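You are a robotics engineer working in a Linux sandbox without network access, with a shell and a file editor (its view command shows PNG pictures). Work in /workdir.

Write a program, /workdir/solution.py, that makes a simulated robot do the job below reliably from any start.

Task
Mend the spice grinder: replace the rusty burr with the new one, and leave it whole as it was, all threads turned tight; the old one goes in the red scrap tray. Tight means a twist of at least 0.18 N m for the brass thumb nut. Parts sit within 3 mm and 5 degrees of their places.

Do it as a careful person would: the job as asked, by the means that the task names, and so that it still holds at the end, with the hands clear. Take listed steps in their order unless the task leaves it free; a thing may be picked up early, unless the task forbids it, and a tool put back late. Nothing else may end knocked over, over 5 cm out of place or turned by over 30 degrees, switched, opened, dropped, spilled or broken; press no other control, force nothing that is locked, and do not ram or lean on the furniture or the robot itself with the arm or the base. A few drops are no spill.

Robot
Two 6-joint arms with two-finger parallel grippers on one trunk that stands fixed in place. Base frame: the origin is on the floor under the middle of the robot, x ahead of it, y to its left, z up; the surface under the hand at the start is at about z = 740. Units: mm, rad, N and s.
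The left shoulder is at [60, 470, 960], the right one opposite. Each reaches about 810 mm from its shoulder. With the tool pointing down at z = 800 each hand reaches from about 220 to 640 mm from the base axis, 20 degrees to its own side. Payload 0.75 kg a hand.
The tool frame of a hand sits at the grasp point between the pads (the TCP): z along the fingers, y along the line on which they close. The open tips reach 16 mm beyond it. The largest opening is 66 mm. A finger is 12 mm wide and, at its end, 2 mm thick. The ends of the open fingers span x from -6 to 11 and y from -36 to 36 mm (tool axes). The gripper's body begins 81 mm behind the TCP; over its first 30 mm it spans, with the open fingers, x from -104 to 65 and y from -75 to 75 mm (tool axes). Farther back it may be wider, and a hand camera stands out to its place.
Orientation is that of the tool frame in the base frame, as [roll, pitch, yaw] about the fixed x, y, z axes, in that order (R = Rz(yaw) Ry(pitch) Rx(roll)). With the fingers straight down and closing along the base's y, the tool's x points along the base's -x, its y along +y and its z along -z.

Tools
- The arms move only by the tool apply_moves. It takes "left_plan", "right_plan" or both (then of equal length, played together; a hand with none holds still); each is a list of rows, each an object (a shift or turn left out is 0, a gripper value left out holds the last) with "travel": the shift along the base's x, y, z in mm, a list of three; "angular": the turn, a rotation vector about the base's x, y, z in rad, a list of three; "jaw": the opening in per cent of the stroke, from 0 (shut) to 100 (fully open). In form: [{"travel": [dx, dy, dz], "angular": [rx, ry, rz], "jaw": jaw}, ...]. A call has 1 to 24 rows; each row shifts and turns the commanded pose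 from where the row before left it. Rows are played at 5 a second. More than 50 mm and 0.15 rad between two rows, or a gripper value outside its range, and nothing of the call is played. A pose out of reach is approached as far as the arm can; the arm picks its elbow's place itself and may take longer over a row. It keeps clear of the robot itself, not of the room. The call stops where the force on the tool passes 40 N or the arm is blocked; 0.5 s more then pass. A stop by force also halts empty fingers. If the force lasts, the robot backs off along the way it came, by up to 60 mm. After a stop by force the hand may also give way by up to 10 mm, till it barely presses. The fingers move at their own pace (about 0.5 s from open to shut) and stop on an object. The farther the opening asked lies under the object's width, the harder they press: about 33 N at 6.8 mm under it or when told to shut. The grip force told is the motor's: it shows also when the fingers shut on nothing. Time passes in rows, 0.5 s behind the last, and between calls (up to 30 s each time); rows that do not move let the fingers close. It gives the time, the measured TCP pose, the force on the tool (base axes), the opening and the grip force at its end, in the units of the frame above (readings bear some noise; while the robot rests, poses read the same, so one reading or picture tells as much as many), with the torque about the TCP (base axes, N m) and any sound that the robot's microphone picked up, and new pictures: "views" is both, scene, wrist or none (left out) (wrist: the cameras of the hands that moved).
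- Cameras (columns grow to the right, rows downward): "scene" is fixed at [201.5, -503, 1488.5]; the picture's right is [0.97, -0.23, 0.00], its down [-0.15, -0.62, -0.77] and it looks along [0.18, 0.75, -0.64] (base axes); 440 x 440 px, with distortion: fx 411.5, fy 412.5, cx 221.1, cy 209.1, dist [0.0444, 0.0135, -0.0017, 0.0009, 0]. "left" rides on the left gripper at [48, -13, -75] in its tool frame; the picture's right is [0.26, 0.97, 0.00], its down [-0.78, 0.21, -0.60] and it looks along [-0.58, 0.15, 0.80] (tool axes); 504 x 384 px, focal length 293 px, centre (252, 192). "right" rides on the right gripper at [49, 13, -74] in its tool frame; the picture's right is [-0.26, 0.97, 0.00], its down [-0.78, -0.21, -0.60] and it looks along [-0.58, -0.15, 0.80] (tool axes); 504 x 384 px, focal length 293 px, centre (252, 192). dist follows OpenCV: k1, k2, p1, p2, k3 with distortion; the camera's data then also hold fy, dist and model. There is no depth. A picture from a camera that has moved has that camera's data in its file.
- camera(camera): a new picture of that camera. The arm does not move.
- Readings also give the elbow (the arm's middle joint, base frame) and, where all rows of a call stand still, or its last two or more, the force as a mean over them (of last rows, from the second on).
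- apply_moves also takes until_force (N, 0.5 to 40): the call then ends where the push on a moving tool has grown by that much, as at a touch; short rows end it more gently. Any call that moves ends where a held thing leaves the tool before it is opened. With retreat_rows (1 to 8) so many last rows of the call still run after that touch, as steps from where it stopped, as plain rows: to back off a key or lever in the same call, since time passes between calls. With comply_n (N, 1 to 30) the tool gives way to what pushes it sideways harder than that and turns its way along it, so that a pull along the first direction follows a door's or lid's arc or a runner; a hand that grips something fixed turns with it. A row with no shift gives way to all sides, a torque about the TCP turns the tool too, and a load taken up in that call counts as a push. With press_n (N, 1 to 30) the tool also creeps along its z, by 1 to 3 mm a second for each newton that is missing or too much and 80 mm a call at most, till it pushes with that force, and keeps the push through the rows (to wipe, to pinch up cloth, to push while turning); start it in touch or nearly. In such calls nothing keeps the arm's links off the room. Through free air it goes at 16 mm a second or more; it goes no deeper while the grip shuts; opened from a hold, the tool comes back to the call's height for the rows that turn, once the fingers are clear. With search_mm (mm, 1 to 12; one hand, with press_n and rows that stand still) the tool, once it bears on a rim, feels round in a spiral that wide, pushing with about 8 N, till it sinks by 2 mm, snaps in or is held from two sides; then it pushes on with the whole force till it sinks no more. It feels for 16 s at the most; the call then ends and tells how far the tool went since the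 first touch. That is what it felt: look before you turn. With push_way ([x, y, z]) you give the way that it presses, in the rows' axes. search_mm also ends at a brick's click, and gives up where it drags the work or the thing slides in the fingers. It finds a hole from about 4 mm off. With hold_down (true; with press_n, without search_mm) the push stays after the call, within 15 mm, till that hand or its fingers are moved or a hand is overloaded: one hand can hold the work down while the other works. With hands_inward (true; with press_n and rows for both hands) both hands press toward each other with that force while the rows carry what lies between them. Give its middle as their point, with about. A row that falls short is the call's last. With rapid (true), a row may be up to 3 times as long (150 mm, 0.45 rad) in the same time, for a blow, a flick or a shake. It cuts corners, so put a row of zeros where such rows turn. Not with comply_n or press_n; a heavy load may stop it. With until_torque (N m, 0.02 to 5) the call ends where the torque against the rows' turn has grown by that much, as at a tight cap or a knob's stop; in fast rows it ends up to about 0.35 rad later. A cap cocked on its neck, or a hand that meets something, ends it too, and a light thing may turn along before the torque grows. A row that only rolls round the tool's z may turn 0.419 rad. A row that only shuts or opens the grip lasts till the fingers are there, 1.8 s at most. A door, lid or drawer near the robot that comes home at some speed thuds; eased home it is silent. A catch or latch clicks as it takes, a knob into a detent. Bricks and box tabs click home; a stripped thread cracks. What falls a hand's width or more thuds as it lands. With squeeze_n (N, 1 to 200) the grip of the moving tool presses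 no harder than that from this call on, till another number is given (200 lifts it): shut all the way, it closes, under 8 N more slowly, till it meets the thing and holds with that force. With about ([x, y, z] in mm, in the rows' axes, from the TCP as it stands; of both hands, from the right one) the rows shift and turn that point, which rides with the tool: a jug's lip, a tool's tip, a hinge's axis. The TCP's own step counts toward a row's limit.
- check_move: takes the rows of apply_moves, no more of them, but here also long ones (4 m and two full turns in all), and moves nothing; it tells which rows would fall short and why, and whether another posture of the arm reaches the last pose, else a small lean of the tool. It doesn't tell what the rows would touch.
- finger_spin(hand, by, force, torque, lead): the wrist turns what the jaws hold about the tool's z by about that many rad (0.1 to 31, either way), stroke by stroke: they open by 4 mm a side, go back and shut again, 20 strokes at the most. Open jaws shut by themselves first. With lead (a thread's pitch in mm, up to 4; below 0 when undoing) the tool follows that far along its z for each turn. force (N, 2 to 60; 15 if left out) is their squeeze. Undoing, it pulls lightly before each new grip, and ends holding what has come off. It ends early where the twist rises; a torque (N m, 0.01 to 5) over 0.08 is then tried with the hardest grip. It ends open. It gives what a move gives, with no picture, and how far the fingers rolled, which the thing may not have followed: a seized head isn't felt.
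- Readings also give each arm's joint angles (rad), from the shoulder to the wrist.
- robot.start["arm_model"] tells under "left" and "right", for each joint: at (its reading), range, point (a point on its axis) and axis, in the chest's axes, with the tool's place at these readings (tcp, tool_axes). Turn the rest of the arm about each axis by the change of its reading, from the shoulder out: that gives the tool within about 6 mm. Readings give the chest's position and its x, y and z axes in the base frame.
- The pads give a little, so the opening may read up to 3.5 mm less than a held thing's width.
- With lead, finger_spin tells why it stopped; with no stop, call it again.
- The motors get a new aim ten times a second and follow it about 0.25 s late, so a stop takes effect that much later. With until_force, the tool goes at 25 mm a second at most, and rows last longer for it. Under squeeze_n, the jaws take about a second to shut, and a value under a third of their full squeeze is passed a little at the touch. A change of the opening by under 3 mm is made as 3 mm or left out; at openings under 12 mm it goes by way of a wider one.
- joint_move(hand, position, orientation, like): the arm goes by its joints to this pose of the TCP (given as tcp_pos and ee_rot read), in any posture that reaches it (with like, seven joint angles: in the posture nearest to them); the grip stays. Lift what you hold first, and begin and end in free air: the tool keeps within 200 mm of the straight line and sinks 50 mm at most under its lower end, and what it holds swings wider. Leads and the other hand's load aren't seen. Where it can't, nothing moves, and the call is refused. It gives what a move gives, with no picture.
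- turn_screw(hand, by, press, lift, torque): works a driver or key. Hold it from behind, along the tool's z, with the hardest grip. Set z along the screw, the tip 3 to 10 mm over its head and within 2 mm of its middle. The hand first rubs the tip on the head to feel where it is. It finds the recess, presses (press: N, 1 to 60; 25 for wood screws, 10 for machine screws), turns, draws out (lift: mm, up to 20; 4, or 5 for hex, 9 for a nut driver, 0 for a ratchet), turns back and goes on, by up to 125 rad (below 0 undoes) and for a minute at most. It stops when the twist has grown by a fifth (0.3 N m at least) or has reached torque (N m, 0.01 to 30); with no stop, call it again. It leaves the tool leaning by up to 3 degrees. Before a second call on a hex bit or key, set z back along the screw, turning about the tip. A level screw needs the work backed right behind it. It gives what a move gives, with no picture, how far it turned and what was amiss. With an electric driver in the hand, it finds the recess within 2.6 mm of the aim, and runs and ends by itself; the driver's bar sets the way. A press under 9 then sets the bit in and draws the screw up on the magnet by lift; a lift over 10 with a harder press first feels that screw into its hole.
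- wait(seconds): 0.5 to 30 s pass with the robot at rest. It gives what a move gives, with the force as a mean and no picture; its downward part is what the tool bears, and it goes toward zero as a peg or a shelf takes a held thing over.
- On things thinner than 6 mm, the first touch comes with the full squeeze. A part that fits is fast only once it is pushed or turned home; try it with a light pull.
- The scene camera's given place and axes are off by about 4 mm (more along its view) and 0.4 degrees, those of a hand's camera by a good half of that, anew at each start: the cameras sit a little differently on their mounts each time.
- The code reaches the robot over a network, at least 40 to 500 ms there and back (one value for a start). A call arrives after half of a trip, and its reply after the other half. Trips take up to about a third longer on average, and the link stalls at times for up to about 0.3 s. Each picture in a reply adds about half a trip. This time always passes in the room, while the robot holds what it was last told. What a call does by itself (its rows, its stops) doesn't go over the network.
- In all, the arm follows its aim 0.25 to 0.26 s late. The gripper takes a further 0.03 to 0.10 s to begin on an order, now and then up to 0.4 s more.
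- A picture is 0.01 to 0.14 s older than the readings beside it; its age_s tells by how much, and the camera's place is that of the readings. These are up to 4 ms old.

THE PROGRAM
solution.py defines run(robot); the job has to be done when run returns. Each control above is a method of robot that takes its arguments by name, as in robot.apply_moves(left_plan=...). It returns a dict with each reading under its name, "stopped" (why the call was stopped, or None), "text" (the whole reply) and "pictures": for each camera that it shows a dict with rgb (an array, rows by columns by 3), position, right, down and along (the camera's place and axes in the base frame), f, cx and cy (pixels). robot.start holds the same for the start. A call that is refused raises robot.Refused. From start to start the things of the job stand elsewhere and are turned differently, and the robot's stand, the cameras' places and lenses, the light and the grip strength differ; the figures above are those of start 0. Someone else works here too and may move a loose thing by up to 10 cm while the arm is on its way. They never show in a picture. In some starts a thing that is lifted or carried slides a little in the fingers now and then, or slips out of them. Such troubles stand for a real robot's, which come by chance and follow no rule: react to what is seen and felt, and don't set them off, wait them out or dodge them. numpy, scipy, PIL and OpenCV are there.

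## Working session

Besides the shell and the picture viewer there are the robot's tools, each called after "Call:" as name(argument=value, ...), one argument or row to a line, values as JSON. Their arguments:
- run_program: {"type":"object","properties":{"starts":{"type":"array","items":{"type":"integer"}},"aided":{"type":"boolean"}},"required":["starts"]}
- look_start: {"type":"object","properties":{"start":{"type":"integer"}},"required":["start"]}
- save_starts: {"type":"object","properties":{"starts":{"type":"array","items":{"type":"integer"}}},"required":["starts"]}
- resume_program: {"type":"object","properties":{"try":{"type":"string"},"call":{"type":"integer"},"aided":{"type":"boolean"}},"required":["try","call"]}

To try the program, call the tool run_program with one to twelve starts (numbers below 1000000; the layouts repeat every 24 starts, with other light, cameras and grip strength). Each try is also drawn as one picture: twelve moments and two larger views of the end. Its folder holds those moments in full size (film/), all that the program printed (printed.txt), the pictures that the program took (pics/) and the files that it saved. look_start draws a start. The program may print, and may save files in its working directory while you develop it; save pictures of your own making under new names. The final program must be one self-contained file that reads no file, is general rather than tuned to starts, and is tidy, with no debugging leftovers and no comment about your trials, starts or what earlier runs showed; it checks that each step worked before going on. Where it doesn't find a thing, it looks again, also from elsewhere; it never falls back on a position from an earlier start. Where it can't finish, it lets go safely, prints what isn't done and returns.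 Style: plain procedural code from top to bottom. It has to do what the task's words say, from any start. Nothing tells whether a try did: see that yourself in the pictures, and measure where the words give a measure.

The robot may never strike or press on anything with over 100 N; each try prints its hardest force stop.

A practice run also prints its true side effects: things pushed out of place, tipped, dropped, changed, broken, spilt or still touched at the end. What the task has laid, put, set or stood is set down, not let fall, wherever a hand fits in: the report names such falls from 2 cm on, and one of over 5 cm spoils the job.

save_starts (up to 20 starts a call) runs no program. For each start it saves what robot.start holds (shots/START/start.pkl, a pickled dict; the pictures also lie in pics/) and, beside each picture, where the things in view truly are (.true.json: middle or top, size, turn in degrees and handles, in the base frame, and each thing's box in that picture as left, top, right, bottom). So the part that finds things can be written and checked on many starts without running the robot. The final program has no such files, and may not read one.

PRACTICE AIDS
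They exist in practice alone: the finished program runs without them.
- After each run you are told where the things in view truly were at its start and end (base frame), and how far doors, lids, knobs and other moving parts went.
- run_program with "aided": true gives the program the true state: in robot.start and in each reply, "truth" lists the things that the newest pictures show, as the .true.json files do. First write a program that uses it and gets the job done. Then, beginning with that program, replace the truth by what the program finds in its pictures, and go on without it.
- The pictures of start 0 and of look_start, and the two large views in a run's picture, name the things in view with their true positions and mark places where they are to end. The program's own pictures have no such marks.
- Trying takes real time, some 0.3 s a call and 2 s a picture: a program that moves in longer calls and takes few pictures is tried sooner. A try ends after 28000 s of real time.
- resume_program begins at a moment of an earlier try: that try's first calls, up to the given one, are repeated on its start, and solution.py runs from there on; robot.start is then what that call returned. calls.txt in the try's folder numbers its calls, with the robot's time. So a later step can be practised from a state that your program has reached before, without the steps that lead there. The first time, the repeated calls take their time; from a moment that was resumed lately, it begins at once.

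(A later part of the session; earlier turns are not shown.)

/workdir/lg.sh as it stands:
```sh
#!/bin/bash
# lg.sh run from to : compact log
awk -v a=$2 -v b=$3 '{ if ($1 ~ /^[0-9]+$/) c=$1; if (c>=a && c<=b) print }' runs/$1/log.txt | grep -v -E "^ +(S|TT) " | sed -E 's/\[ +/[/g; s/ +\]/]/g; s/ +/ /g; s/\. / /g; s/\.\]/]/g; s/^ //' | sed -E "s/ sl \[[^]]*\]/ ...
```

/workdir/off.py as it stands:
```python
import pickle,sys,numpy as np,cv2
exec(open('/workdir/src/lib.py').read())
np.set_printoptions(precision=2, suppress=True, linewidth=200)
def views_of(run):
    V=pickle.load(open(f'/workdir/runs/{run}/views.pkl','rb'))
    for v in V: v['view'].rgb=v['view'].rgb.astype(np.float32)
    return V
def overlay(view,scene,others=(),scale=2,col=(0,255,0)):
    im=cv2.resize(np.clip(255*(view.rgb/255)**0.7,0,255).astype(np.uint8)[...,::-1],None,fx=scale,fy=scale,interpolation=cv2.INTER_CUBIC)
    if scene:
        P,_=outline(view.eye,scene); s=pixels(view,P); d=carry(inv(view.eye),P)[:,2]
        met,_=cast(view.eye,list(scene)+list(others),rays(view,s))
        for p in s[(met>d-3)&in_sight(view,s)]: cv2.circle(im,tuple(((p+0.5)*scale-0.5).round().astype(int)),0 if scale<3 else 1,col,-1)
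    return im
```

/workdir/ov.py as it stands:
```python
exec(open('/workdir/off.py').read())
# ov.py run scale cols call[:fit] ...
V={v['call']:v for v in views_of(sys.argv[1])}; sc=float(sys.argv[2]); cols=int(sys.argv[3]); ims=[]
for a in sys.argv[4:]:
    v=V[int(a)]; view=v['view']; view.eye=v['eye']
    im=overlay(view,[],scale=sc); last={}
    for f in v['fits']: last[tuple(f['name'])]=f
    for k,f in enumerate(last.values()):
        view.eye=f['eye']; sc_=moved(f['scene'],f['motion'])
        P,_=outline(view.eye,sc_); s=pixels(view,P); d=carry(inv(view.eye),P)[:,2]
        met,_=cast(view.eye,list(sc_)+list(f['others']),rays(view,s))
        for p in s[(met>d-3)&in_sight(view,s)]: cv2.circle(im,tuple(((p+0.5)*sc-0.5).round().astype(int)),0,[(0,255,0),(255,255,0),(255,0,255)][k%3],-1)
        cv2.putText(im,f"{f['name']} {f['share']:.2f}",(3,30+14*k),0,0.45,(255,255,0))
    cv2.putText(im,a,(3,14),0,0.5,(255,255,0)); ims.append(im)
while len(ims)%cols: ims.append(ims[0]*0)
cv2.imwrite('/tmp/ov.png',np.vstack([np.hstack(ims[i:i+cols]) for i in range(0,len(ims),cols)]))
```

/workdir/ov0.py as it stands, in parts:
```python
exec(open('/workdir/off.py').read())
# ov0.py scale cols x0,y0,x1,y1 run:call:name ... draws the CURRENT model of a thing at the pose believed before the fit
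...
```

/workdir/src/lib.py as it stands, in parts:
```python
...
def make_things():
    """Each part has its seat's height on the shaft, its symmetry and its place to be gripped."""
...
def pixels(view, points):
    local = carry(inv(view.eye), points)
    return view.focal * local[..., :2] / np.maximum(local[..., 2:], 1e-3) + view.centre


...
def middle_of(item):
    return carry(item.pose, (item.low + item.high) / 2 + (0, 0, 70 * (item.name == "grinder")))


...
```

Call:
run_program(
  starts=[0,1,2,3,4,5,6,7,8,9,10,11],
  aided=true,
)

```text
start 0: the program ran to its end; ended at 865 s after 545 calls; force stops 0; side effects: none; picture: runs/021_start0/film.png
truly, at the start (base frame, mm): spice grinder base middle [362.0, 90.0, 838.0], turned -132.0 degrees; new burr middle [557.0, 253.0, 758.0], turned 128.0 degrees; copper hopper middle [362.0, 90.0, 876.0], turned -132.0 degrees; grinder crank middle [333.0, 58.0, 933.0], turned -132.0 degrees; brass thumb nut middle [362.0, 90.0, 934.0], turned -132.0 degrees; rusty burr middle [362.0, 90.0, 858.0], turned -132.0 degrees; scrap top [544.0, 2.0, 744.0], turned 86.0 degrees; red scrap tray middle [544.0, 2.0, 755.0], turned 86.0 degrees
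truly, at the end (base frame, mm): spice grinder base middle [358.0, 90.0, 838.0], turned -135.0 degrees; new burr middle [358.0, 90.0, 858.0], turned 136.0 degrees; copper hopper middle [358.0, 90.0, 876.0], turned -135.0 degrees; grinder crank middle [327.0, 60.0, 933.0], turned -136.0 degrees; brass thumb nut middle [358.0, 90.0, 934.0], turned -154.0 degrees; rusty burr middle [547.0, 7.0, 762.0], turned -65.0 degrees; scrap top [544.0, 2.0, 744.0], turned 86.0 degrees
the thumb nut does not sit right True [-0.   0.   3.6 -0.   0.   2.7]

start 1: the program ran to its end; ended at 1257 s after 677 calls; force stops 0; side effects: none; picture: runs/021_start1/film.png
truly, at the start (base frame, mm): spice grinder base middle [425.0, 40.0, 838.0], turned -70.0 degrees; new burr middle [347.0, -268.0, 758.0], turned -156.0 degrees; copper hopper middle [425.0, 40.0, 876.0], turned -70.0 degrees; grinder crank middle [440.0, -1.0, 933.0], turned -70.0 degrees; brass thumb nut middle [425.0, 40.0, 934.0], turned -70.0 degrees; rusty burr middle [425.0, 40.0, 858.0], turned -70.0 degrees; scrap top [527.0, -164.0, 744.0], turned 147.0 degrees; red scrap tray middle [527.0, -164.0, 755.0], turned 147.0 degrees
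truly, at the end (base frame, mm): spice grinder base middle [425.0, 39.0, 838.0], turned -70.0 degrees; new burr middle [424.0, 39.0, 858.0], turned -160.0 degrees; copper hopper middle [424.0, 39.0, 876.0], turned -70.0 degrees; grinder crank middle [439.0, -2.0, 933.0], turned -71.0 degrees; brass thumb nut middle [425.0, 39.0, 934.0], turned -51.0 degrees; rusty burr middle [530.0, -160.0, 762.0], turned -91.0 degrees; scrap top [527.0, -164.0, 744.0], turned 147.0 degrees
something is in the way of the rusty burr; trying again
the crank does not sit right True [-0.   0.   4.6  0.   0.  -0. ]

start 2: the program ran to its end; ended at 1026 s after 554 calls; force stops 0; side effects: none; picture: runs/021_start2/film.png
truly, at the start (base frame, mm): spice grinder base middle [481.0, 159.0, 838.0], turned -58.0 degrees; new burr middle [299.0, 89.0, 758.0], turned 134.0 degrees; copper hopper middle [481.0, 159.0, 876.0], turned -58.0 degrees; grinder crank middle [504.0, 122.0, 933.0], turned -58.0 degrees; brass thumb nut middle [481.0, 159.0, 934.0], turned -58.0 degrees; rusty burr middle [481.0, 159.0, 858.0], turned -58.0 degrees; scrap top [470.0, -170.0, 744.0], turned -90.0 degrees; red scrap tray middle [470.0, -170.0, 755.0], turned -90.0 degrees
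truly, at the end (base frame, mm): spice grinder base middle [481.0, 159.0, 838.0], turned -58.0 degrees; new burr middle [480.0, 159.0, 858.0], turned 122.0 degrees; copper hopper middle [481.0, 159.0, 876.0], turned -58.0 degrees; grinder crank middle [503.0, 122.0, 933.0], turned -60.0 degrees; brass thumb nut middle [481.0, 159.0, 934.0], turned -2.0 degrees; rusty burr middle [473.0, -168.0, 762.0], turned -90.0 degrees; scrap top [470.0, -170.0, 744.0], turned -90.0 degrees

start 3: the program ran to its end; ended at 858 s after 567 calls; force stops 0; side effects: none; picture: runs/021_start3/film.png
truly, at the start (base frame, mm): spice grinder base middle [445.0, 246.0, 838.0], turned -122.0 degrees; new burr middle [630.0, 54.0, 758.0], turned -82.0 degrees; copper hopper middle [445.0, 246.0, 876.0], turned -122.0 degrees; grinder crank middle [422.0, 209.0, 933.0], turned -122.0 degrees; brass thumb nut middle [445.0, 246.0, 934.0], turned -122.0 degrees; rusty burr middle [445.0, 246.0, 858.0], turned -122.0 degrees
truly, at the end (base frame, mm): spice grinder base middle [445.0, 246.0, 838.0], turned -122.0 degrees; copper hopper middle [446.0, 245.0, 876.0], turned -122.0 degrees; grinder crank middle [421.0, 206.0, 930.0], turned -122.0 degrees; brass thumb nut middle [456.0, 401.0, 750.0], turned -73.0 degrees; rusty burr middle [577.0, -67.0, 762.0], turned -150.0 degrees; scrap top [570.0, -70.0, 744.0], turned -90.0 degrees; leaflet middle [842.0, 392.0, 873.0], turned -101.0 degrees
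the crank does not sit right True [-0.   0.   3.6  0.   0.   0. ]
the thumb nut slipped out of the fingers; trying again
found 536 thumb nut table [438.4 500.  740.1] [432.0, 502.0, 750.0] 0
the thumb nut slipped out of the fingers; trying again
found 567 thumb nut table [467.8 401.7 740.1] [456.0, 401.0, 750.0] 174
EXC 567 Quit('lying')

start 4: the program ran to its end; ended at 513 s after 321 calls; force stops 0; side effects: none; picture: runs/021_start4/film.png
truly, at the start (base frame, mm): spice grinder base middle [427.0, 94.0, 838.0], turned -102.0 degrees; new burr middle [275.0, -334.0, 758.0], turned -3.0 degrees; copper hopper middle [427.0, 94.0, 876.0], turned -102.0 degrees; grinder crank middle [418.0, 52.0, 933.0], turned -102.0 degrees; brass thumb nut middle [427.0, 94.0, 934.0], turned -102.0 degrees; rusty burr middle [427.0, 94.0, 858.0], turned -102.0 degrees; scrap top [424.0, -100.0, 744.0], turned 23.0 degrees; red scrap tray middle [424.0, -100.0, 755.0], turned 23.0 degrees
truly, at the end (base frame, mm): spice grinder base middle [427.0, 95.0, 838.0], turned -102.0 degrees; new burr middle [275.0, -334.0, 758.0], turned -3.0 degrees; copper hopper middle [270.0, 103.0, 776.0], turned -150.0 degrees; grinder crank middle [523.0, 445.0, 761.0], turned -3.0 degrees; rusty burr middle [272.0, -63.0, 758.0], turned -128.0 degrees; scrap top [424.0, -100.0, 744.0], turned 23.0 degrees; leaflet middle [674.0, 110.0, 873.0], turned -87.0 degrees
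the rusty burr is out of reach; trying again
the rusty burr is out of reach; trying again
the rusty burr is out of reach; trying again
the rusty burr is out of reach; trying again
the rusty burr is out of reach; trying again
the rusty burr is out of reach; trying again
the rusty burr is out of reach; trying again
the rusty burr is out of reach; trying again
the rusty burr is out of reach; trying again
EXC 321 Trouble('the rusty burr could not be brought to the tray')

start 5: the program ran to its end; ended at 932 s after 598 calls; force stops 0; side effects: none; picture: runs/021_start5/film.png
truly, at the start (base frame, mm): spice grinder base middle [490.0, 255.0, 838.0], turned -93.0 degrees; new burr middle [509.0, 63.0, 758.0], turned 52.0 degrees; copper hopper middle [490.0, 255.0, 876.0], turned -93.0 degrees; grinder crank middle [488.0, 211.0, 933.0], turned -93.0 degrees; brass thumb nut middle [490.0, 255.0, 934.0], turned -93.0 degrees; rusty burr middle [490.0, 255.0, 858.0], turned -93.0 degrees; scrap top [520.0, -120.0, 744.0], turned -90.0 degrees
truly, at the end (base frame, mm): spice grinder base middle [490.0, 255.0, 838.0], turned -94.0 degrees; new burr middle [490.0, 255.0, 858.0], turned 87.0 degrees; copper hopper middle [491.0, 255.0, 876.0], turned -93.0 degrees; grinder crank middle [487.0, 211.0, 933.0], turned -94.0 degrees; brass thumb nut middle [490.0, 255.0, 934.0], turned -134.0 degrees; rusty burr middle [519.0, -122.0, 762.0], turned -150.0 degrees; scrap top [520.0, -120.0, 744.0], turned -90.0 degrees

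start 6: the program ran to its end; ended at 985 s after 600 calls; force stops 0; side effects: none; picture: runs/021_start6/film.png
truly, at the start (base frame, mm): spice grinder base middle [535.0, 215.0, 838.0], turned -47.0 degrees; new burr middle [448.0, -89.0, 758.0], turned 92.0 degrees; copper hopper middle [535.0, 215.0, 876.0], turned -47.0 degrees; grinder crank middle [565.0, 184.0, 933.0], turned -47.0 degrees; brass thumb nut middle [535.0, 215.0, 934.0], turned -47.0 degrees; rusty burr middle [535.0, 215.0, 858.0], turned -47.0 degrees; scrap top [670.0, -170.0, 744.0], turned -90.0 degrees
truly, at the end (base frame, mm): spice grinder base middle [535.0, 215.0, 838.0], turned -47.0 degrees; new burr middle [535.0, 215.0, 858.0], turned 133.0 degrees; copper hopper middle [536.0, 215.0, 876.0], turned -44.0 degrees; grinder crank middle [565.0, 183.0, 933.0], turned -48.0 degrees; brass thumb nut middle [535.0, 215.0, 934.0], turned 9.0 degrees; rusty burr middle [677.0, -167.0, 762.0], turned -84.0 degrees

start 7: the program ran to its end; ended at 2401 s after 1651 calls; force stops 0; side effects: none; picture: runs/021_start7/film.png
truly, at the start (base frame, mm): spice grinder base middle [417.0, 158.0, 838.0], turned -62.0 degrees; new burr middle [307.0, 6.0, 758.0], turned 9.0 degrees; copper hopper middle [417.0, 158.0, 876.0], turned -62.0 degrees; grinder crank middle [438.0, 119.0, 933.0], turned -62.0 degrees; brass thumb nut middle [417.0, 158.0, 934.0], turned -62.0 degrees; rusty burr middle [417.0, 158.0, 858.0], turned -62.0 degrees; scrap top [384.0, -110.0, 744.0], turned -153.0 degrees; red scrap tray middle [384.0, -110.0, 755.0], turned -153.0 degrees
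truly, at the end (base frame, mm): spice grinder base middle [431.0, 157.0, 838.0], turned -53.0 degrees; new burr middle [431.0, 156.0, 858.0], turned 37.0 degrees; copper hopper middle [430.0, 157.0, 876.0], turned -51.0 degrees; grinder crank middle [458.0, 120.0, 930.0], turned -53.0 degrees; brass thumb nut middle [428.0, 178.0, 864.0], turned -122.0 degrees; leaflet middle [692.0, 191.0, 873.0], turned -95.0 degrees; red scrap tray middle [384.0, -110.0, 755.0], turned -153.0 degrees
the fingers missed the thumb nut; trying again
the fingers did not get round the thumb nut; trying again
the fingers did not get round the thumb nut; trying again
the fingers did not get round the thumb nut; trying again
the fingers did not get round the thumb nut; trying again
the fingers did not get round the thumb nut; trying again
the fingers did not get round the thumb nut; trying again
the fingers did not get round the thumb nut; trying again
the fingers did not get round the thumb nut; trying again
the fingers did not get round the thumb nut; trying again
EXC 1651 Trouble('the thumb nut could not be brought to the grinder')

start 8: the program ran to its end; ended at 924 s after 671 calls; force stops 0; side effects: none; picture: runs/021_start8/film.png
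truly, at the start (base frame, mm): spice grinder base middle [426.0, 174.0, 838.0], turned -73.0 degrees; new burr middle [586.0, 182.0, 758.0], turned -133.0 degrees; copper hopper middle [426.0, 174.0, 876.0], turned -73.0 degrees; grinder crank middle [439.0, 133.0, 933.0], turned -73.0 degrees; brass thumb nut middle [426.0, 174.0, 934.0], turned -73.0 degrees; rusty burr middle [426.0, 174.0, 858.0], turned -73.0 degrees; scrap top [420.0, -12.0, 744.0], turned 175.0 degrees
truly, at the end (base frame, mm): spice grinder base middle [426.0, 174.0, 838.0], turned -72.0 degrees; new burr middle [586.0, 182.0, 758.0], turned -133.0 degrees; copper hopper middle [427.0, 175.0, 876.0], turned -70.0 degrees; grinder crank middle [484.0, 495.0, 761.0], turned -81.0 degrees; brass thumb nut middle [459.0, 343.0, 750.0], turned 12.0 degrees; rusty burr middle [426.0, 174.0, 858.0], turned -72.0 degrees; scrap top [420.0, -12.0, 744.0], turned 175.0 degrees; red scrap tray middle [420.0, -12.0, 755.0], turned 175.0 degrees; leaflet middle [760.0, 305.0, 873.0], turned -92.0 degrees
the fingers did not get round the hopper; trying again
the fingers did not get round the hopper; trying again
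the fingers did not get round the hopper; trying again
the fingers did not get round the hopper; trying again
the fingers did not get round the hopper; trying again
the fingers did not get round the hopper; trying again
the fingers did not get round the hopper; trying again
the fingers did not get round the hopper; trying again
the fingers did not get round the hopper; trying again
the fingers did not get round the hopper; trying again
EXC 671 Trouble('the hopper could not be brought to the table')

start 9: the program ran to its end; ended at 922 s after 536 calls; force stops 0; side effects: none; picture: runs/021_start9/film.png
truly, at the start (base frame, mm): spice grinder base middle [531.0, 301.0, 838.0], turned -85.0 degrees; new burr middle [474.0, 177.0, 758.0], turned 21.0 degrees; copper hopper middle [531.0, 301.0, 876.0], turned -85.0 degrees; grinder crank middle [535.0, 257.0, 933.0], turned -85.0 degrees; brass thumb nut middle [531.0, 301.0, 934.0], turned -85.0 degrees; rusty burr middle [531.0, 301.0, 858.0], turned -85.0 degrees; scrap top [439.0, -28.0, 744.0], turned -156.0 degrees
truly, at the end (base frame, mm): spice grinder base middle [529.0, 298.0, 838.0], turned -87.0 degrees; new burr middle [529.0, 298.0, 858.0], turned -87.0 degrees; copper hopper middle [530.0, 298.0, 876.0], turned -87.0 degrees; grinder crank middle [531.0, 255.0, 933.0], turned -87.0 degrees; brass thumb nut middle [529.0, 298.0, 934.0], turned -134.0 degrees; rusty burr middle [437.0, -31.0, 762.0], turned -125.0 degrees; scrap top [439.0, -28.0, 744.0], turned -156.0 degrees
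something is in the way of the rusty burr; trying again

start 10: the program ran to its end; ended at 803 s after 542 calls; force stops 0; side effects: none; picture: runs/021_start10/film.png
truly, at the start (base frame, mm): spice grinder base middle [418.0, 193.0, 838.0], turned -111.0 degrees; new burr middle [399.0, 55.0, 758.0], turned -125.0 degrees; copper hopper middle [418.0, 193.0, 876.0], turned -111.0 degrees; grinder crank middle [402.0, 152.0, 933.0], turned -111.0 degrees; brass thumb nut middle [418.0, 193.0, 934.0], turned -111.0 degrees; rusty burr middle [418.0, 193.0, 858.0], turned -111.0 degrees; scrap top [520.0, -120.0, 744.0], turned -90.0 degrees; red scrap tray middle [520.0, -120.0, 755.0], turned -90.0 degrees
truly, at the end (base frame, mm): spice grinder base middle [418.0, 193.0, 838.0], turned -111.0 degrees; new burr middle [417.0, 192.0, 858.0], turned -111.0 degrees; copper hopper middle [418.0, 192.0, 876.0], turned -111.0 degrees; grinder crank middle [401.0, 152.0, 933.0], turned -112.0 degrees; brass thumb nut middle [418.0, 193.0, 934.0], turned 177.0 degrees; rusty burr middle [521.0, -120.0, 762.0], turned -151.0 degrees
the new burr does not sit right True [ 0.  -0.   3.5 -0.  -0.  -0. ]

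start 11: the program ran to its end; ended at 760 s after 492 calls; force stops 0; side effects: none; picture: runs/021_start11/film.png
truly, at the start (base frame, mm): spice grinder base middle [514.0, 282.0, 838.0], turned -90.0 degrees; new burr middle [291.0, -8.0, 758.0], turned -26.0 degrees; copper hopper middle [514.0, 282.0, 876.0], turned -90.0 degrees; grinder crank middle [514.0, 238.0, 933.0], turned -90.0 degrees; brass thumb nut middle [514.0, 282.0, 934.0], turned -90.0 degrees; rusty burr middle [514.0, 282.0, 858.0], turned -90.0 degrees; scrap top [513.0, 19.0, 744.0], turned -65.0 degrees
truly, at the end (base frame, mm): spice grinder base middle [514.0, 282.0, 838.0], turned -90.0 degrees; new burr middle [514.0, 282.0, 858.0], turned 0.0 degrees; copper hopper middle [514.0, 282.0, 876.0], turned -90.0 degrees; grinder crank middle [514.0, 238.0, 933.0], turned -91.0 degrees; brass thumb nut middle [514.0, 282.0, 934.0], turned 166.0 degrees; rusty burr middle [516.0, 14.0, 762.0], turned -96.0 degrees; scrap top [513.0, 19.0, 744.0], turned -65.0 degrees
```

```bash
cd /workdir; grep -E "SLIDE|LOST|left the tool|heard" runs/021_*/log.txt | sed -E 's/runs.021_//; s/.log.txt://; s/ +/ /g' | cut -c1-110; echo; ./lg.sh 021_start8 182 204 170
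```

```text
start0 SLIDE hopper [ 2.8 -0.5 -5.7]
start1 SLIDE hopper [-1.8 1. -2.7]
start1 SLIDE rusty burr [ 1.9 2.5 -2.6]
start10 SLIDE rusty burr [ 1.6 4.5 -4. ]
start2 SLIDE rusty burr [ 0.7 5. -3.6]
start3 STOP 522 stopped in row 8 (left hand): the held thing left the tool; the commanded pose is now the meas
start3 TEXT 522 heard: thud
start3 LOST at [ 20.1 171.3 241.2]
start3 STOP 553 stopped in row 12 (left hand): the held thing left the tool; the commanded pose is now the mea
start3 TEXT 553 heard: thud
start3 LOST at [ -5.8 106.3 252.7]
start5 SLIDE rusty burr [ 1.4 3. -2.8]
start6 SLIDE rusty burr [7.1 3.7 3.5]
start6 SLIDE new burr [-3.8 1. 2.9]
start7 SLIDE rusty burr [ 5.5 1.1 -3.1]

182 325.3 l nudge/settle [429.5 170.8 933.6] q5 0.95 w 48.4 F [-0.1 1 13.9] M [-30 5 -8] 
183 326.6 l nudge/settle [429.3 171 933.7] q5 0.96 w 48.8 F [-1.9 1.9 15.5] M [-41 -3 -6] 
184 327.9 l nudge/settle [429.5 171.1 933.6] q5 0.96 w 48.8 F [-0.9 0.3 16] M [-39 3 -1] 
185 329.2 l set_jaw/close_on [428.8 171.8 935.2] q5 0.95 w 20.7 F [-2.2 1.3 19.6] M [-10 6 2] 
186 330.1 l steady_look/take [428.9 171.8 935.2] q5 0.95 w 20.7 F [-2.2 0.7 18.5] M [-11 6 2] rel [0.1 -0.4 172] [-0 0 0]
T grinder crank [-27.8 -54.9 -3.1] tool [42.5 -44.5 3.1] yaw -89.7 tilt 5 vs 0.2
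188 332.8 l draw_off/take [427.4 172.1 945.2] q5 0.96 w 20.7 F [0.5 -3.9 -3.3] M [-6 -5 -1] rel [-1.7 0.9 182] [1.3 1.1 0.1]
189 334.3 l draw_off/take [427.3 173.6 959.3] q5 0.95 w 20.7 F [-0.6 -0.3 -2.5] M [5 3 -1] rel [-1.1 2.3 196.1] [1.1 0.6 -0.2]
190 336.0 l draw_off/take [429.8 172.6 979.4] q5 0.95 w 20.7 F [-0.1 -0.8 -1.9] M [5 -1 -2] rel [1.4 0.2 216.2] [0.2 -0.1 -0.1]
191 339.8 l travel/set_down [478.2 535.9 814.7] q5 -0.02 w 20.7 F [1.2 0 -0.5] M [8 6 2] 
192 340.7 l steady_look/set_down [478.3 535.9 814.4] q5 -0.02 w 20.7 F [0.1 -0.1 -0.8] M [3 4 0] 
T grinder crank [-34.3 -50.3 -5] tool [42.6 -43.5 4.6] yaw -89.9 tilt 4 vs 1.4
194 342.6 l set_down/put [474.4 537.3 772.3] q5 -0.03 w 20.7 F [-1.2 -0.2 -0.4] M [7 0 4] 
195 344.0 l nudge/settle [476.2 535 772.3] q5 -0.03 w 20.7 F [1 -0.2 -1.2] M [10 2 -3] 
STOP 196 stopped in row 5 (left hand): the force on the tool changed by as much as was asked; the commanded pose now lies on the row's line, as far along as the tool got
196 346.0 l lower/set_down [480.8 535.6 765.1] q5 -0.03 w 20.7 F [1.4 -1.4 1.5] M [-17 -5 0] 
197 347.4 l set_jaw/let_go [478.9 535.4 765.1] q5 -0.03 w 41.3 F [0.7 -0.3 -0.7] M [-3 0 -1] 
198 349.1 l set_down/put [478.9 534.5 815.7] q5 -0.03 w 41.3 F [-0.3 -0.7 -1.2] M [-1 -5 -2] 
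== done crank: call 198 t 349.1 real 379 cpu 37
199 350.4 l set_jaw/reach_for [478.7 535 816.3] q5 -0.03 w 45.6 F [-0.7 -0.2 -1.1] M [-4 1 3] 
200 355.2 l travel/reach_for [420.7 168.1 972.2] q5 -0.60 w 45.6 F [-1.7 1.4 -1] M [-2 1 1] 
201 356.1 l reset_aim/reach_for [420.2 168 968] q5 -0.60 w 45.6 F [0.4 0.3 0.7] M [-1 -1 0] 
202 357.0 l steady_look/reach_for [420 168.2 967.7] q5 -0.60 w 45.6 F [0.5 0.7 2] M [0 3 3] 
fit 203 ['grinder'] share 0.51 moved [-0.4 0.3 0.2] [-0 0 0.4]
204 358.9 l reach_for/take [426.1 170.5 935] q5 -0.60 w 45.6 F [0.2 -0.4 1.7] M [1 4 0] 
STOP 205 stopped in row 4 (left hand): the force on the tool changed by as much as was asked; the commanded pose now lies on the row's line, as far along as the tool got
```

```bash
cd /workdir && c=$(grep -m1 "missed the thumb" -B1 runs/021_start7/log.txt | head -1 | awk '{print $1}'); echo $c; ./lg.sh 021_start7 $((c-42)) $((c+1)) 170 | grep -v steady_look
```

```text
467
425 686.8 l reset_aim/reach_for [459.2 339.7 816.5] q5 0.10 w 52.4 F [0 -0.8 1.3] M [1 1 1] 
fit 427 ['thumb nut'] share 0.91 moved [-1.3 0.5 0.1] [0.1 -0 3.6]
428 689.2 l reach_for/take [454.8 343.4 779.4] q5 0.16 w 52.4 F [0.6 0.7 0.9] M [1 -1 -5] 
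429 690.5 l nudge/settle [451.8 342.9 778.6] q5 0.17 w 52.4 F [-1.5 0.4 -1] M [-3 -4 -5] 
430 691.5 l settle/reach_for [455 341.3 780.4] q5 0.17 w 52.4 F [0.1 0.3 -1.3] M [4 -1 -1] 
431 693.2 l reach_for/take [457.8 337.1 764.3] q5 0.17 w 52.4 F [-2.2 0.2 1.1] M [5 1 -1] 
fit 433 ['thumb nut'] share 0.79 moved [-0.2 -0.2 0.1] [-0 -0.1 -2.9]
434 695.6 l settle/reach_for [457.4 341 757.5] q5 0.11 w 52.4 F [0.4 -0.9 -0.5] M [0 -2 0] 
435 696.9 l set_jaw/close_on [456.8 342 756.6] q5 0.11 w 25.3 F [0.5 -1 3.5] M [6 -4 0] 
T brass thumb nut [-1.8 -0.1 0.4] tool [1.8 -0.5 -0.4] yaw -76.9 tilt 1 vs 0.2
438 699.3 l take/deliver [454.3 342.5 782.8] q5 0.11 w 25.3 F [0.8 -0.9 -2.4] M [0 0 0] 
439 702.9 l travel/slide_on [425.8 150.3 988.7] q5 0.13 w 25.3 F [-1 -0.3 1] M [1 1 -1] rel [-0.5 -0.2 231.9] [0.3 -0.4 150.4]
T brass thumb nut [0.1 -0.4 -0.3] tool [-0.3 -0.3 0.3] yaw -76.7 tilt 1 vs 0.4
fit 441 ['grinder'] share 0.62 moved [0.7 0 -0.2] [0.1 -0 0.7]
442 705.6 l settle/slide_on [425.2 150 967] q5 0.13 w 25.3 F [0.3 0 -0.7] M [4 -2 3] rel [-0.8 -1 210.8] [-0.1 -0.1 149.7]
443 706.9 l nudge/settle [424.5 151.2 963.2] q5 0.13 w 25.3 F [-1.6 2 -1.2] M [-4 0 0] rel [-2.5 -1.2 206.9] [-0.3 0.6 149.9]
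444 708.1 l nudge/settle [425.5 150 965.1] q5 0.13 w 25.3 F [-1.5 0.8 -1.7] M [-1 -2 -3] rel [-0.8 -0.8 208.8] [-0.3 0.2 150]
445 709.4 l nudge/settle [426.7 149.1 967.2] q5 0.13 w 25.3 F [-1.8 1.2 -2.2] M [-2 -4 3] rel [0.6 -0.2 211] [-0.3 0 150]
T brass thumb nut [0.9 -0.1 0.6] tool [-0.8 0.4 -0.6] yaw -77.0 tilt 1 vs 0.2
fit 447 ['grinder'] share 0.50 moved [-0.2 -0.5 -0.3] [0.1 -0.1 -0]
448 711.8 l settle/slide_on [427.2 149.6 959.5] q5 0.13 w 25.3 F [2.1 -1 -0.2] M [-3 0 -4] rel [0.4 0.7 203.4] [0 -0.4 150.1]
449 713.1 l nudge/settle [426.7 151.4 958.6] q5 0.14 w 25.3 F [-0.9 1.4 -1.5] M [-1 2 -4] rel [-1.6 1 202.5] [-0 0.1 150.4]
450 714.4 l nudge/settle [426.7 149.9 957.9] q5 0.14 w 25.3 F [-1.1 1 -1] M [-1 0 1] rel [-0.2 0.4 201.8] [-0.1 -0.2 150.5]
T brass thumb nut [1 -1 0.1] tool [-1.3 -0.3 -0.1] yaw -77.4 tilt 1 vs 0.1
fit 452 ['grinder'] share 0.53 moved [0.1 -0 -0.3] [0.1 -0.1 0]
STOP 453 stopped in row 5 (left hand): the force on the tool changed by as much as was asked; the commanded pose now lies on the row's line, as far along as the tool got
453 717.4 l lower/slide_on [426.6 150 950.9] q5 0.13 w 25.3 F [-0.6 -0.1 -0.9] M [-2 -3 -2] rel [-0.2 0.1 194.7] [-0.3 -0.2 150.1]
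T brass thumb nut [1 -0.4 0.5] tool [-1 0.2 -0.5] yaw -77.0 tilt 1 vs 0.7
TEXT 456 the left tool went since the first touch: [-0.7, 0.8, -5.1]
456 736.2 l slide_on/mount [426.5 150.6 945.9] q5 0.13 w 25.1 F [-4.3 3.6 10.8] M [-6 -8 -8] rel [-0.7 0.4 189.8] [-0.2 -0.4 150.1]
457 737.5 l set_jaw/let_go [426.4 150.8 936.9] q5 0.14 w 46.2 F [-0.8 0.7 -0.3] M [-3 -2 -2] 
458 739.5 l roll/regrip_nut [407.7 121.6 935.3] q5 2.54 w 45.2 F [0.7 -14.1 2.9] M [13 25 -48] 
fit 460 ['grinder'] share 0.55 moved [-1.3 0.8 0.7] [-0.2 -0.1 -0.1]
461 742.3 l settle/regrip_nut [422 150.9 949.3] q5 2.54 w 45.4 F [-2.8 -10.6 -0.2] M [-14 12 -21] 
462 743.5 l nudge/settle [446.9 185.2 949.9] q5 2.53 w 46.2 F [-2.5 1.2 -0.3] M [-1 -2 5] 
463 745.0 l settle/regrip_nut [427.6 154.4 948.7] q5 2.52 w 46.2 F [-2.7 1.5 -1.3] M [1 0 0] 
464 746.3 l nudge/settle [426.8 153.7 949.4] q5 2.52 w 46.2 F [-1.8 1.6 -1.3] M [-5 -1 5] 
465 747.6 l nudge/settle [426.7 153.2 949.4] q5 2.52 w 46.2 F [-0.1 0.2 0.1] M [1 -1 1] 
466 748.8 l set_jaw/close_on [426.5 152.4 950] q5 2.52 w 0.0 F [-0.1 0.3 -0.6] M [4 2 4] 
467 750.1 l set_jaw/close_on [414.1 141.4 949.4] q5 2.52 w 44.8 F [-5 -2.3 1.9] M [5 9 8] 
PRINT the fingers missed the thumb nut; trying again
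468 751.6 l back_off/deliver [420.5 151.6 996.7] q5 2.52 w 45.8 F [-0.5 -0.5 -1.2] M [5 0 -3] 
```

```bash
cd /workdir && ./lg.sh 021_start3 516 522 170 | grep -v "^fit"; ./lg.sh 021_start3 548 553 170 | grep -v "^fit"; echo; ./lg.sh 021_start4 306 321 150 | grep -v "PRINT\|File\|\^\^"| head -20; grep -A12 "== exception" runs/021_start4/log.txt | grep " S "; echo; ./lg.sh 021_start8 0 62 150 | grep -E "fit|inspect" | head -40;  grep -A3 "== bearings" runs/021_start8/log.txt
```

```text
516 786.7 l nudge/settle [475.1 414 757.6] q5 0.87 w 52.6 F [-0.9 -0.8 0.6] M [1 1 0] 
517 787.9 l nudge/settle [475.6 414.7 757.5] q5 0.86 w 52.6 F [0.9 -1.5 -0.7] M [-2 0 7] 
518 789.1 l set_jaw/close_on [476.3 414.8 757.8] q5 0.86 w 25.6 F [1.3 -0.3 -0.4] M [2 2 2] 
519 790.0 l steady_look/take [476.3 414.9 757.8] q5 0.86 w 25.6 F [0.9 -0.8 -0.3] M [-2 3 0] 
T brass thumb nut [0.5 0.4 0.3] tool [-0.7 -0 -0.3] yaw -96.0 tilt 0 vs 0.1
521 791.3 l take/deliver [475.1 416.1 785.6] q5 0.86 w 25.6 F [1.5 -0.2 -2] M [-1 -2 2] 
STOP 522 stopped in row 8 (left hand): the held thing left the tool; the commanded pose is now the measured one
TEXT 522 heard: thud
PRINT the thumb nut slipped out of the fingers; trying again
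548 828.9 l settle/reach_for [437.1 500.2 758.3] q5 -0.15 w 52.0 F [1.3 -0.3 1.2] M [0 1 -6] 
549 830.2 l set_jaw/close_on [437.1 500.2 758] q5 -0.14 w 25.8 F [0.5 -0.5 5.5] M [-9 2 -2] 
550 831.0 l steady_look/take [437.1 500.2 758] q5 -0.14 w 25.8 F [0.4 0.3 7.1] M [-9 4 -4] 
T brass thumb nut [-0 0.4 0.4] tool [0 0.4 -0.4] yaw 10.2 tilt 0 vs 0.1
552 832.5 l take/deliver [431.7 499.8 781.1] q5 -0.14 w 25.8 F [1.1 -0.3 -2.1] M [0 1 1] 
STOP 553 stopped in row 12 (left hand): the held thing left the tool; the commanded pose is now the measured one
TEXT 553 heard: thud
PRINT the thumb nut slipped out of the fingers; trying again

307 485.6 r travel/survey [499 -448.2 1085.8] q5 -0.04 w 44.0 F [-2.8 0.3 -2.3] M [0 0 1] 
308 486.5 r steady_look/survey [499.1 -448.2 1086.2] q5 -0.04 w 44.0 F [-3.7 -0.5 -2] M [6 0 0] 
310 492.3 r travel/inspect [258.3 -74.1 858.5] q5 -0.04 w 44.0 F [0.5 0.8 0.9] M [0 5 -5] 
311 493.1 r steady_look/inspect [258.5 -73.9 858] q5 -0.04 w 44.0 F [-0.1 0.1 0.7] M [-2 2 0] 
fit 312 ['rusty burr'] share 0.34 moved [-0.3 0.1 0.4] [-0.1 0.1 1.2]
313 498.6 r travel/use [357.4 -471 1130.4] q5 -0.04 w 44.0 F [-1 0.7 -2.7] M [-2 -2 0] 
314 502.9 l travel/inspect [407.8 90.3 978.3] q5 -0.01 w 37.7 F [1.6 -1.3 0.9] M [0 3 1] 
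315 503.8 l steady_look/inspect [407.5 90.3 977.6] q5 -0.01 w 37.7 F [1.8 -1.6 0.6] M [4 3 -1] 
fit 316 ['rusty burr'] share 0.00 moved [0 0 0] [0 0 0]
317 508.1 l travel/inspect [550.2 445.6 865.5] q5 -0.00 w 37.7 F [-0.2 -0.9 1.2] M [-4 4 -2] 
318 508.9 l steady_look/inspect [550.5 445.6 864.9] q5 -0.00 w 37.7 F [-0.2 0 0.2] M [-4 -1 -5] 
fit 319 ['rusty burr'] share 0.44 moved [-2.3 0.1 -0.2] [-0 -0 4.7]
320 511.8 l back_off/deliver [552.1 445.4 967.6] q5 -0.01 w 37.7 F [0 -0.2 -1] M [3 -2 1] 
321 513.4 l back_off/deliver [552 445.2 999.6] q5 -0.01 w 37.7 F [0.9 0.4 -1.8] M [3 -4 3] 
Traceback (most recent call last):
try: body(Rec(robot))
deliver(job, part, where); snapshot(job, 'done ' + part.name)
raise Trouble(f"the {part.name} could not be brought to the {where}")
<run_path>.Trouble: the rusty burr could not be brought to the tray

      S grinder table [422.   90.9 739.5] yaw -102.4 tilt 0.2
      S rusty burr table [566.8 439.5 739.8] yaw -10.3 tilt 0.0
      S new burr table [ 261.8 -338.6  739.3] yaw -2.8 tilt 0.0
      S hopper table [264.6  99.3 740. ] yaw -150.4 tilt 0.0
      S crank table [476.2 443.2 740. ] yaw -3.6 tilt 0.0
      S thumb nut table [428.  264.5 740. ] yaw 62.2 tilt 0.0
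      S scrap tray table [ 418.2 -104.8  736.9] yaw 20.7 tilt 0.1
      S left [-0.5  0.  -0.2  2.7  1.2  0.3] [-1.6  1.7  2.1] [-0.  0. -0.]
      S right [ 0.3  0.2  0.1 -2.8  4.1  2.2] [ 1.3 -1.6 -0.7] [ 0.  -0.1  0. ]

22 34.5 l travel/inspect [428.8 203.6 1041.6] q5 0.00 w 65.9 F [3.1 -1.6 1.2] M [0 1 1] 
23 35.5 l steady_look/inspect [428.8 203.6 1041.2] q5 0.00 w 65.9 F [3.3 -2.2 1.9] M [0 0 1] 
fit 24 ['grinder'] share 0.76 moved [0 -0.6 -1.4] [2 -1.3 0.7]
fit 61 ['grinder'] share 0.63 moved [-0.1 -0.5 0] [0.1 0.4 -0.1]
fit 58 ['grinder'] share 0.64 moved [0.2 -0.5 -0.4] [0.1 -0.4 0.2]
fit 55 ['grinder'] share 0.62 moved [0.5 -0.3 0.2] [-0.1 -0.4 -0]
fit 52 ['grinder'] share 0.65 moved [-0.3 0 -0.3] [0.2 0.1 -0.3]
fit 49 ['grinder'] share 0.74 moved [2.7 -2 -1] [0.3 0 -0.1]
fit 46 ['grinder'] share 0.66 moved [-0.3 0.2 0.3] [0.5 -0.2 0.1]
fit 41 ['grinder'] share 0.50 moved [2.5 0.4 4.1] [1.7 -0.6 -1.3]
fit 38 ['grinder'] share 0.55 moved [1.9 -0.8 -0.3] [-0.2 0.5 -1]
fit 35 ['grinder'] share 0.56 moved [0.7 0.9 -0.8] [-0.9 0.3 -0.4]
fit 32 ['grinder'] share 0.56 moved [-1.1 7.9 -0.8] [0 0.1 -0.3]
fit 29 ['grinder'] share 0.48 moved [0.3 -0.6 0.4] [-0.6 -0.2 0.1]
== bearings: call 69 t 140.7 real 185 cpu 28
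      S grinder table [427.1 171.7 740. ] yaw -72.9 tilt 0.0
      S rusty burr grinder [427.1 171.7 840. ] yaw -72.9 tilt 0.0
      S new burr table [586.4 179.6 739.8] yaw -49.3 tilt 0.0
```

```bash
cd /workdir && ./lg.sh 021_start8 70 181 150 | grep -E "^fit" | awk '$5<0.45' ; ./lg.sh 021_start8 160 181 150 | grep -v steady | head -16; echo; for s in 0 1 2 3 4 5 6 7 9 10 11; do echo -n "start$s: "; ./lg.sh 021_start$s 70 470 150 | grep -E "^fit" | grep -E "grinder" | awk '{print $5}' | sort -n | awk '{a[NR]=$1} END {print NR, a[1], a[2], a[3], a[int(NR/10)], a[int(NR/2)]}'; done; python3 ov.py 021_start8 1 3 $(./lg.sh 021_start8 70 181 150 | grep -E "^fit" | awk '$5<0.45 {print $2}' | uniq | tail -3)
```

```text
fit 103 ['grinder'] share 0.40 moved [0 -0.1 -0.1] [0.1 0.3 0.1]
fit 113 ['grinder'] share 0.39 moved [0.4 -0.5 0.5] [0.1 -0.1 -0.3]
fit 124 ['grinder'] share 0.42 moved [-0.1 -0 0.3] [0.1 0 0]
fit 130 ['grinder'] share 0.41 moved [-0.1 0.1 -0.1] [0.1 0.1 0.2]
fit 141 ['grinder'] share 0.37 moved [0.3 -0.3 0.1] [0 0.1 0]
fit 141 ['grinder'] share 0.43 moved [0.3 -0.3 0.1] [-0.1 0.1 -2.2]
fit 150 ['grinder'] share 0.38 moved [-0.1 0 0.2] [0.1 -0 -0.1]
fit 150 ['grinder'] share 0.38 moved [-0.1 0 0.2] [0 -0 -0.1]
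fit 173 ['grinder'] share 0.40 moved [-0.4 0.3 0.5] [0 -0 1]
fit 179 ['grinder'] share 0.41 moved [0.3 -0 -0] [0 -0.2 0.3]
160 289.4 l draw_off/take [426.8 172.2 975.6] q5 2.60 w 26.9 F [0.4 0.2 -1.3] M [1 -2 -1] rel [0.4 0.2 216.3] [-0.1 -0.6 -62.2]
162 298.0 l travel/set_down [463.4 340.4 809.1] q5 -0.03 w 26.9 F [-0.5 -0.3 -0.4] M [-1 0 -3] 
T brass thumb nut [-0.5 -0.4 -0.9] tool [0.3 -0.5 0.9] yaw -173.0 tilt 0 vs 0.2
165 300.9 l set_down/put [461.5 340.8 771.9] q5 -0.02 w 26.9 F [0.3 -0.6 -0.4] M [1 0 -2] 
STOP 166 stopped in row 6 (left hand): the force on the tool changed by as much as was asked; the commanded pose now lies on the row's line, as far al
166 303.0 l lower/set_down [461.3 340.7 760.4] q5 -0.01 w 26.9 F [0 -1.1 1.1] M [2 -3 2] 
167 304.3 l set_jaw/let_go [459.7 341.3 760.5] q5 -0.01 w 46.0 F [1.1 -0.6 -1] M [3 -3 -1] 
168 306.0 l set_down/put [460.5 341.1 810.3] q5 -0.01 w 46.0 F [0 -0.7 -1.4] M [-1 -3 2] 
== done thumb nut: call 168 t 306.0 real 336 cpu 36
169 307.2 l set_jaw/reach_for [459.9 341.1 810.5] q5 -0.01 w 48.8 F [-0.3 0.2 -1.7] M [1 -2 0] 
170 311.1 l travel/reach_for [430.6 173.6 988.8] q5 0.92 w 48.8 F [-2.1 2.6 -1.3] M [4 -2 2] 
171 312.1 l reset_aim/reach_for [430.3 173.7 984.6] q5 0.92 w 48.8 F [0.2 -0.4 1.4] M [3 -1 0] 
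fit 173 ['grinder'] share 0.40 moved [-0.4 0.3 0.5] [0 -0 1]
174 315.1 l reach_for/take [427.5 174.4 951.2] q5 0.94 w 48.8 F [-0.6 -0.7 0.7] M [4 2 -2] 
175 316.4 l nudge/settle [426.9 173.7 951.1] q5 0.95 w 48.8 F [-1.6 1 0] M [0 2 -1] 
176 317.9 l nudge/settle [428.9 171.9 953.9] q5 0.95 w 48.8 F [-1.1 0.8 -0.5] M [-3 7 1] 

start0: 34 0.33 0.34 0.35 0.35 0.49
start1: 29 0.34 0.38 0.39 0.38 0.55
start2: 30 0.37 0.37 0.37 0.37 0.53
start3: 27 0.45 0.48 0.51 0.48 0.59
start4: 20 0.39 0.40 0.41 0.40 0.56
start5: 31 0.38 0.42 0.44 0.44 0.53
start6: 25 0.39 0.40 0.40 0.40 0.52
start7: 33 0.34 0.35 0.38 0.38 0.53
start9: 35 0.41 0.42 0.43 0.43 0.58
start10: 34 0.38 0.40 0.42 0.42 0.48
start11: 37 0.39 0.41 0.43 0.43 0.52
```

View /tmp/ov.png

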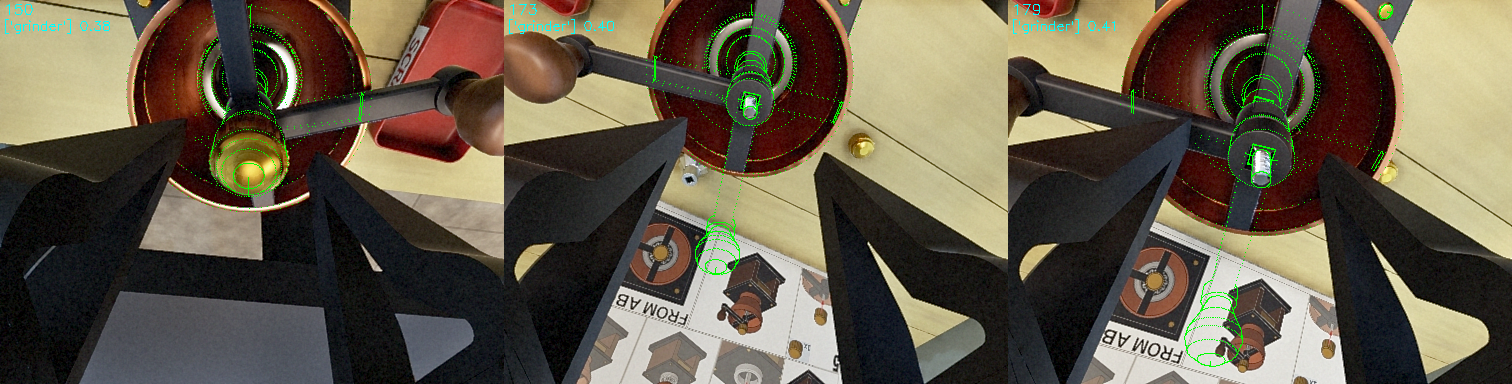

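```bash
cd /workdir && cat > crop.py <<'EOF'
exec(open('/workdir/off.py').read())
# crop.py half scale cols draw run:call:attr ... crops round the believed pose of a thing after the view's last fit of it
half=int(sys.argv[1]); sc=float(sys.argv[2]); cols=int(sys.argv[3]); draw=int(sys.argv[4]); ims=[]; job=make_things(); last=None
for a in sys.argv[5:]:
    run,call,name=a.split(':')
    if run!=last: V={v['call']:v for v in views_of(run)}; last=run
    v=V[int(call)]; view=v['view']; view.eye=v['eye']; t=getattr(job,name); t.pose=v['things'][t.name][0]
    for f in v['fits']:
        if f['name']==[t.name]: t.pose=f['motion']@f['scene'][0][1]
    im=overlay(view,[(t.solids,t.pose)] if draw else [],scale=sc)
    c=(pixels(view,middle_of(t))*sc).astype(int); h=int(half*sc)
    im=np.pad(im,((2*h,2*h),(2*h,2*h),(0,0)))[c[1]+h:c[1]+3*h,c[0]+h:c[0]+3*h].copy()
    cv2.putText(im,a[4:],(3,12),0,0.4,(255,255,0)); ims.append(im)
while len(ims)%cols: ims.append(ims[0]*0)
cv2.imwrite('/tmp/ov.png',np.vstack([np.hstack(ims[i:i+cols]) for i in range(0,len(ims),cols)]))
EOF
for s in 1 2 5 6 10; do echo start$s $(grep -E "fit [0-9]+ \['(rusty|new) burr" runs/021_start$s/log.txt | awk '{printf "%s%s:%s ", $2, substr($3,3,1), $6}'); done; grep -E "fit [0-9]+ \['thumb" runs/021_start3/log.txt | awk '{printf "%s:%s ", $2, $6}'
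```

```text
start1 66n:0.90 268r:0.00 268r:0.56 273r:0.28 273r:0.27 302r:0.47 307r:0.45 313r:0.70 350n:0.96 357n:0.97 377n:1.00 381n:0.98 421n:0.72 421n:0.77 421n:0.14 421n:0.45
start2 65n:0.96 256r:0.00 256r:0.25 285r:0.43 290r:0.42 296r:0.58 319n:0.99 325n:0.98 356n:0.74 356n:0.77 356n:0.25 356n:0.39
start5 59n:1.00 266r:0.38 266r:0.37 295r:0.40 300r:0.42 306r:0.72 331n:1.00 339n:0.98 345n:0.97 351n:1.00 384n:0.51 384n:0.51 384n:0.37 384n:0.44
start6 60n:0.83 247r:0.65 253r:0.70 278n:0.89 284n:0.98 305n:0.95 312n:1.00 318n:0.97 324n:1.00 345n:0.99 350n:1.00 386n:0.67 386n:0.68 386n:0.00 386n:0.41
start10 65n:1.00 263r:0.44 268r:0.67 292n:0.96 297n:1.00 325n:0.61 325n:0.58 325n:0.23 325n:0.66
491:0.87 498:0.77 504:0.85 512:0.77 536:0.83 541:0.88 547:0.75 567:0.53 
```

```bash
cd /workdir && python3 crop.py 50 2.5 6 1 021_start1:307:old 021_start1:313:old 021_start1:350:new 021_start1:357:new 021_start2:290:old 021_start2:296:old 021_start2:325:new 021_start5:300:old 021_start5:306:old 021_start5:351:new 021_start6:253:old 021_start6:284:new 021_start10:263:old 021_start10:268:old 021_start3:536:nut 021_start3:541:nut 021_start3:547:nut 021_start3:567:nut
```

```text
(no output)
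```

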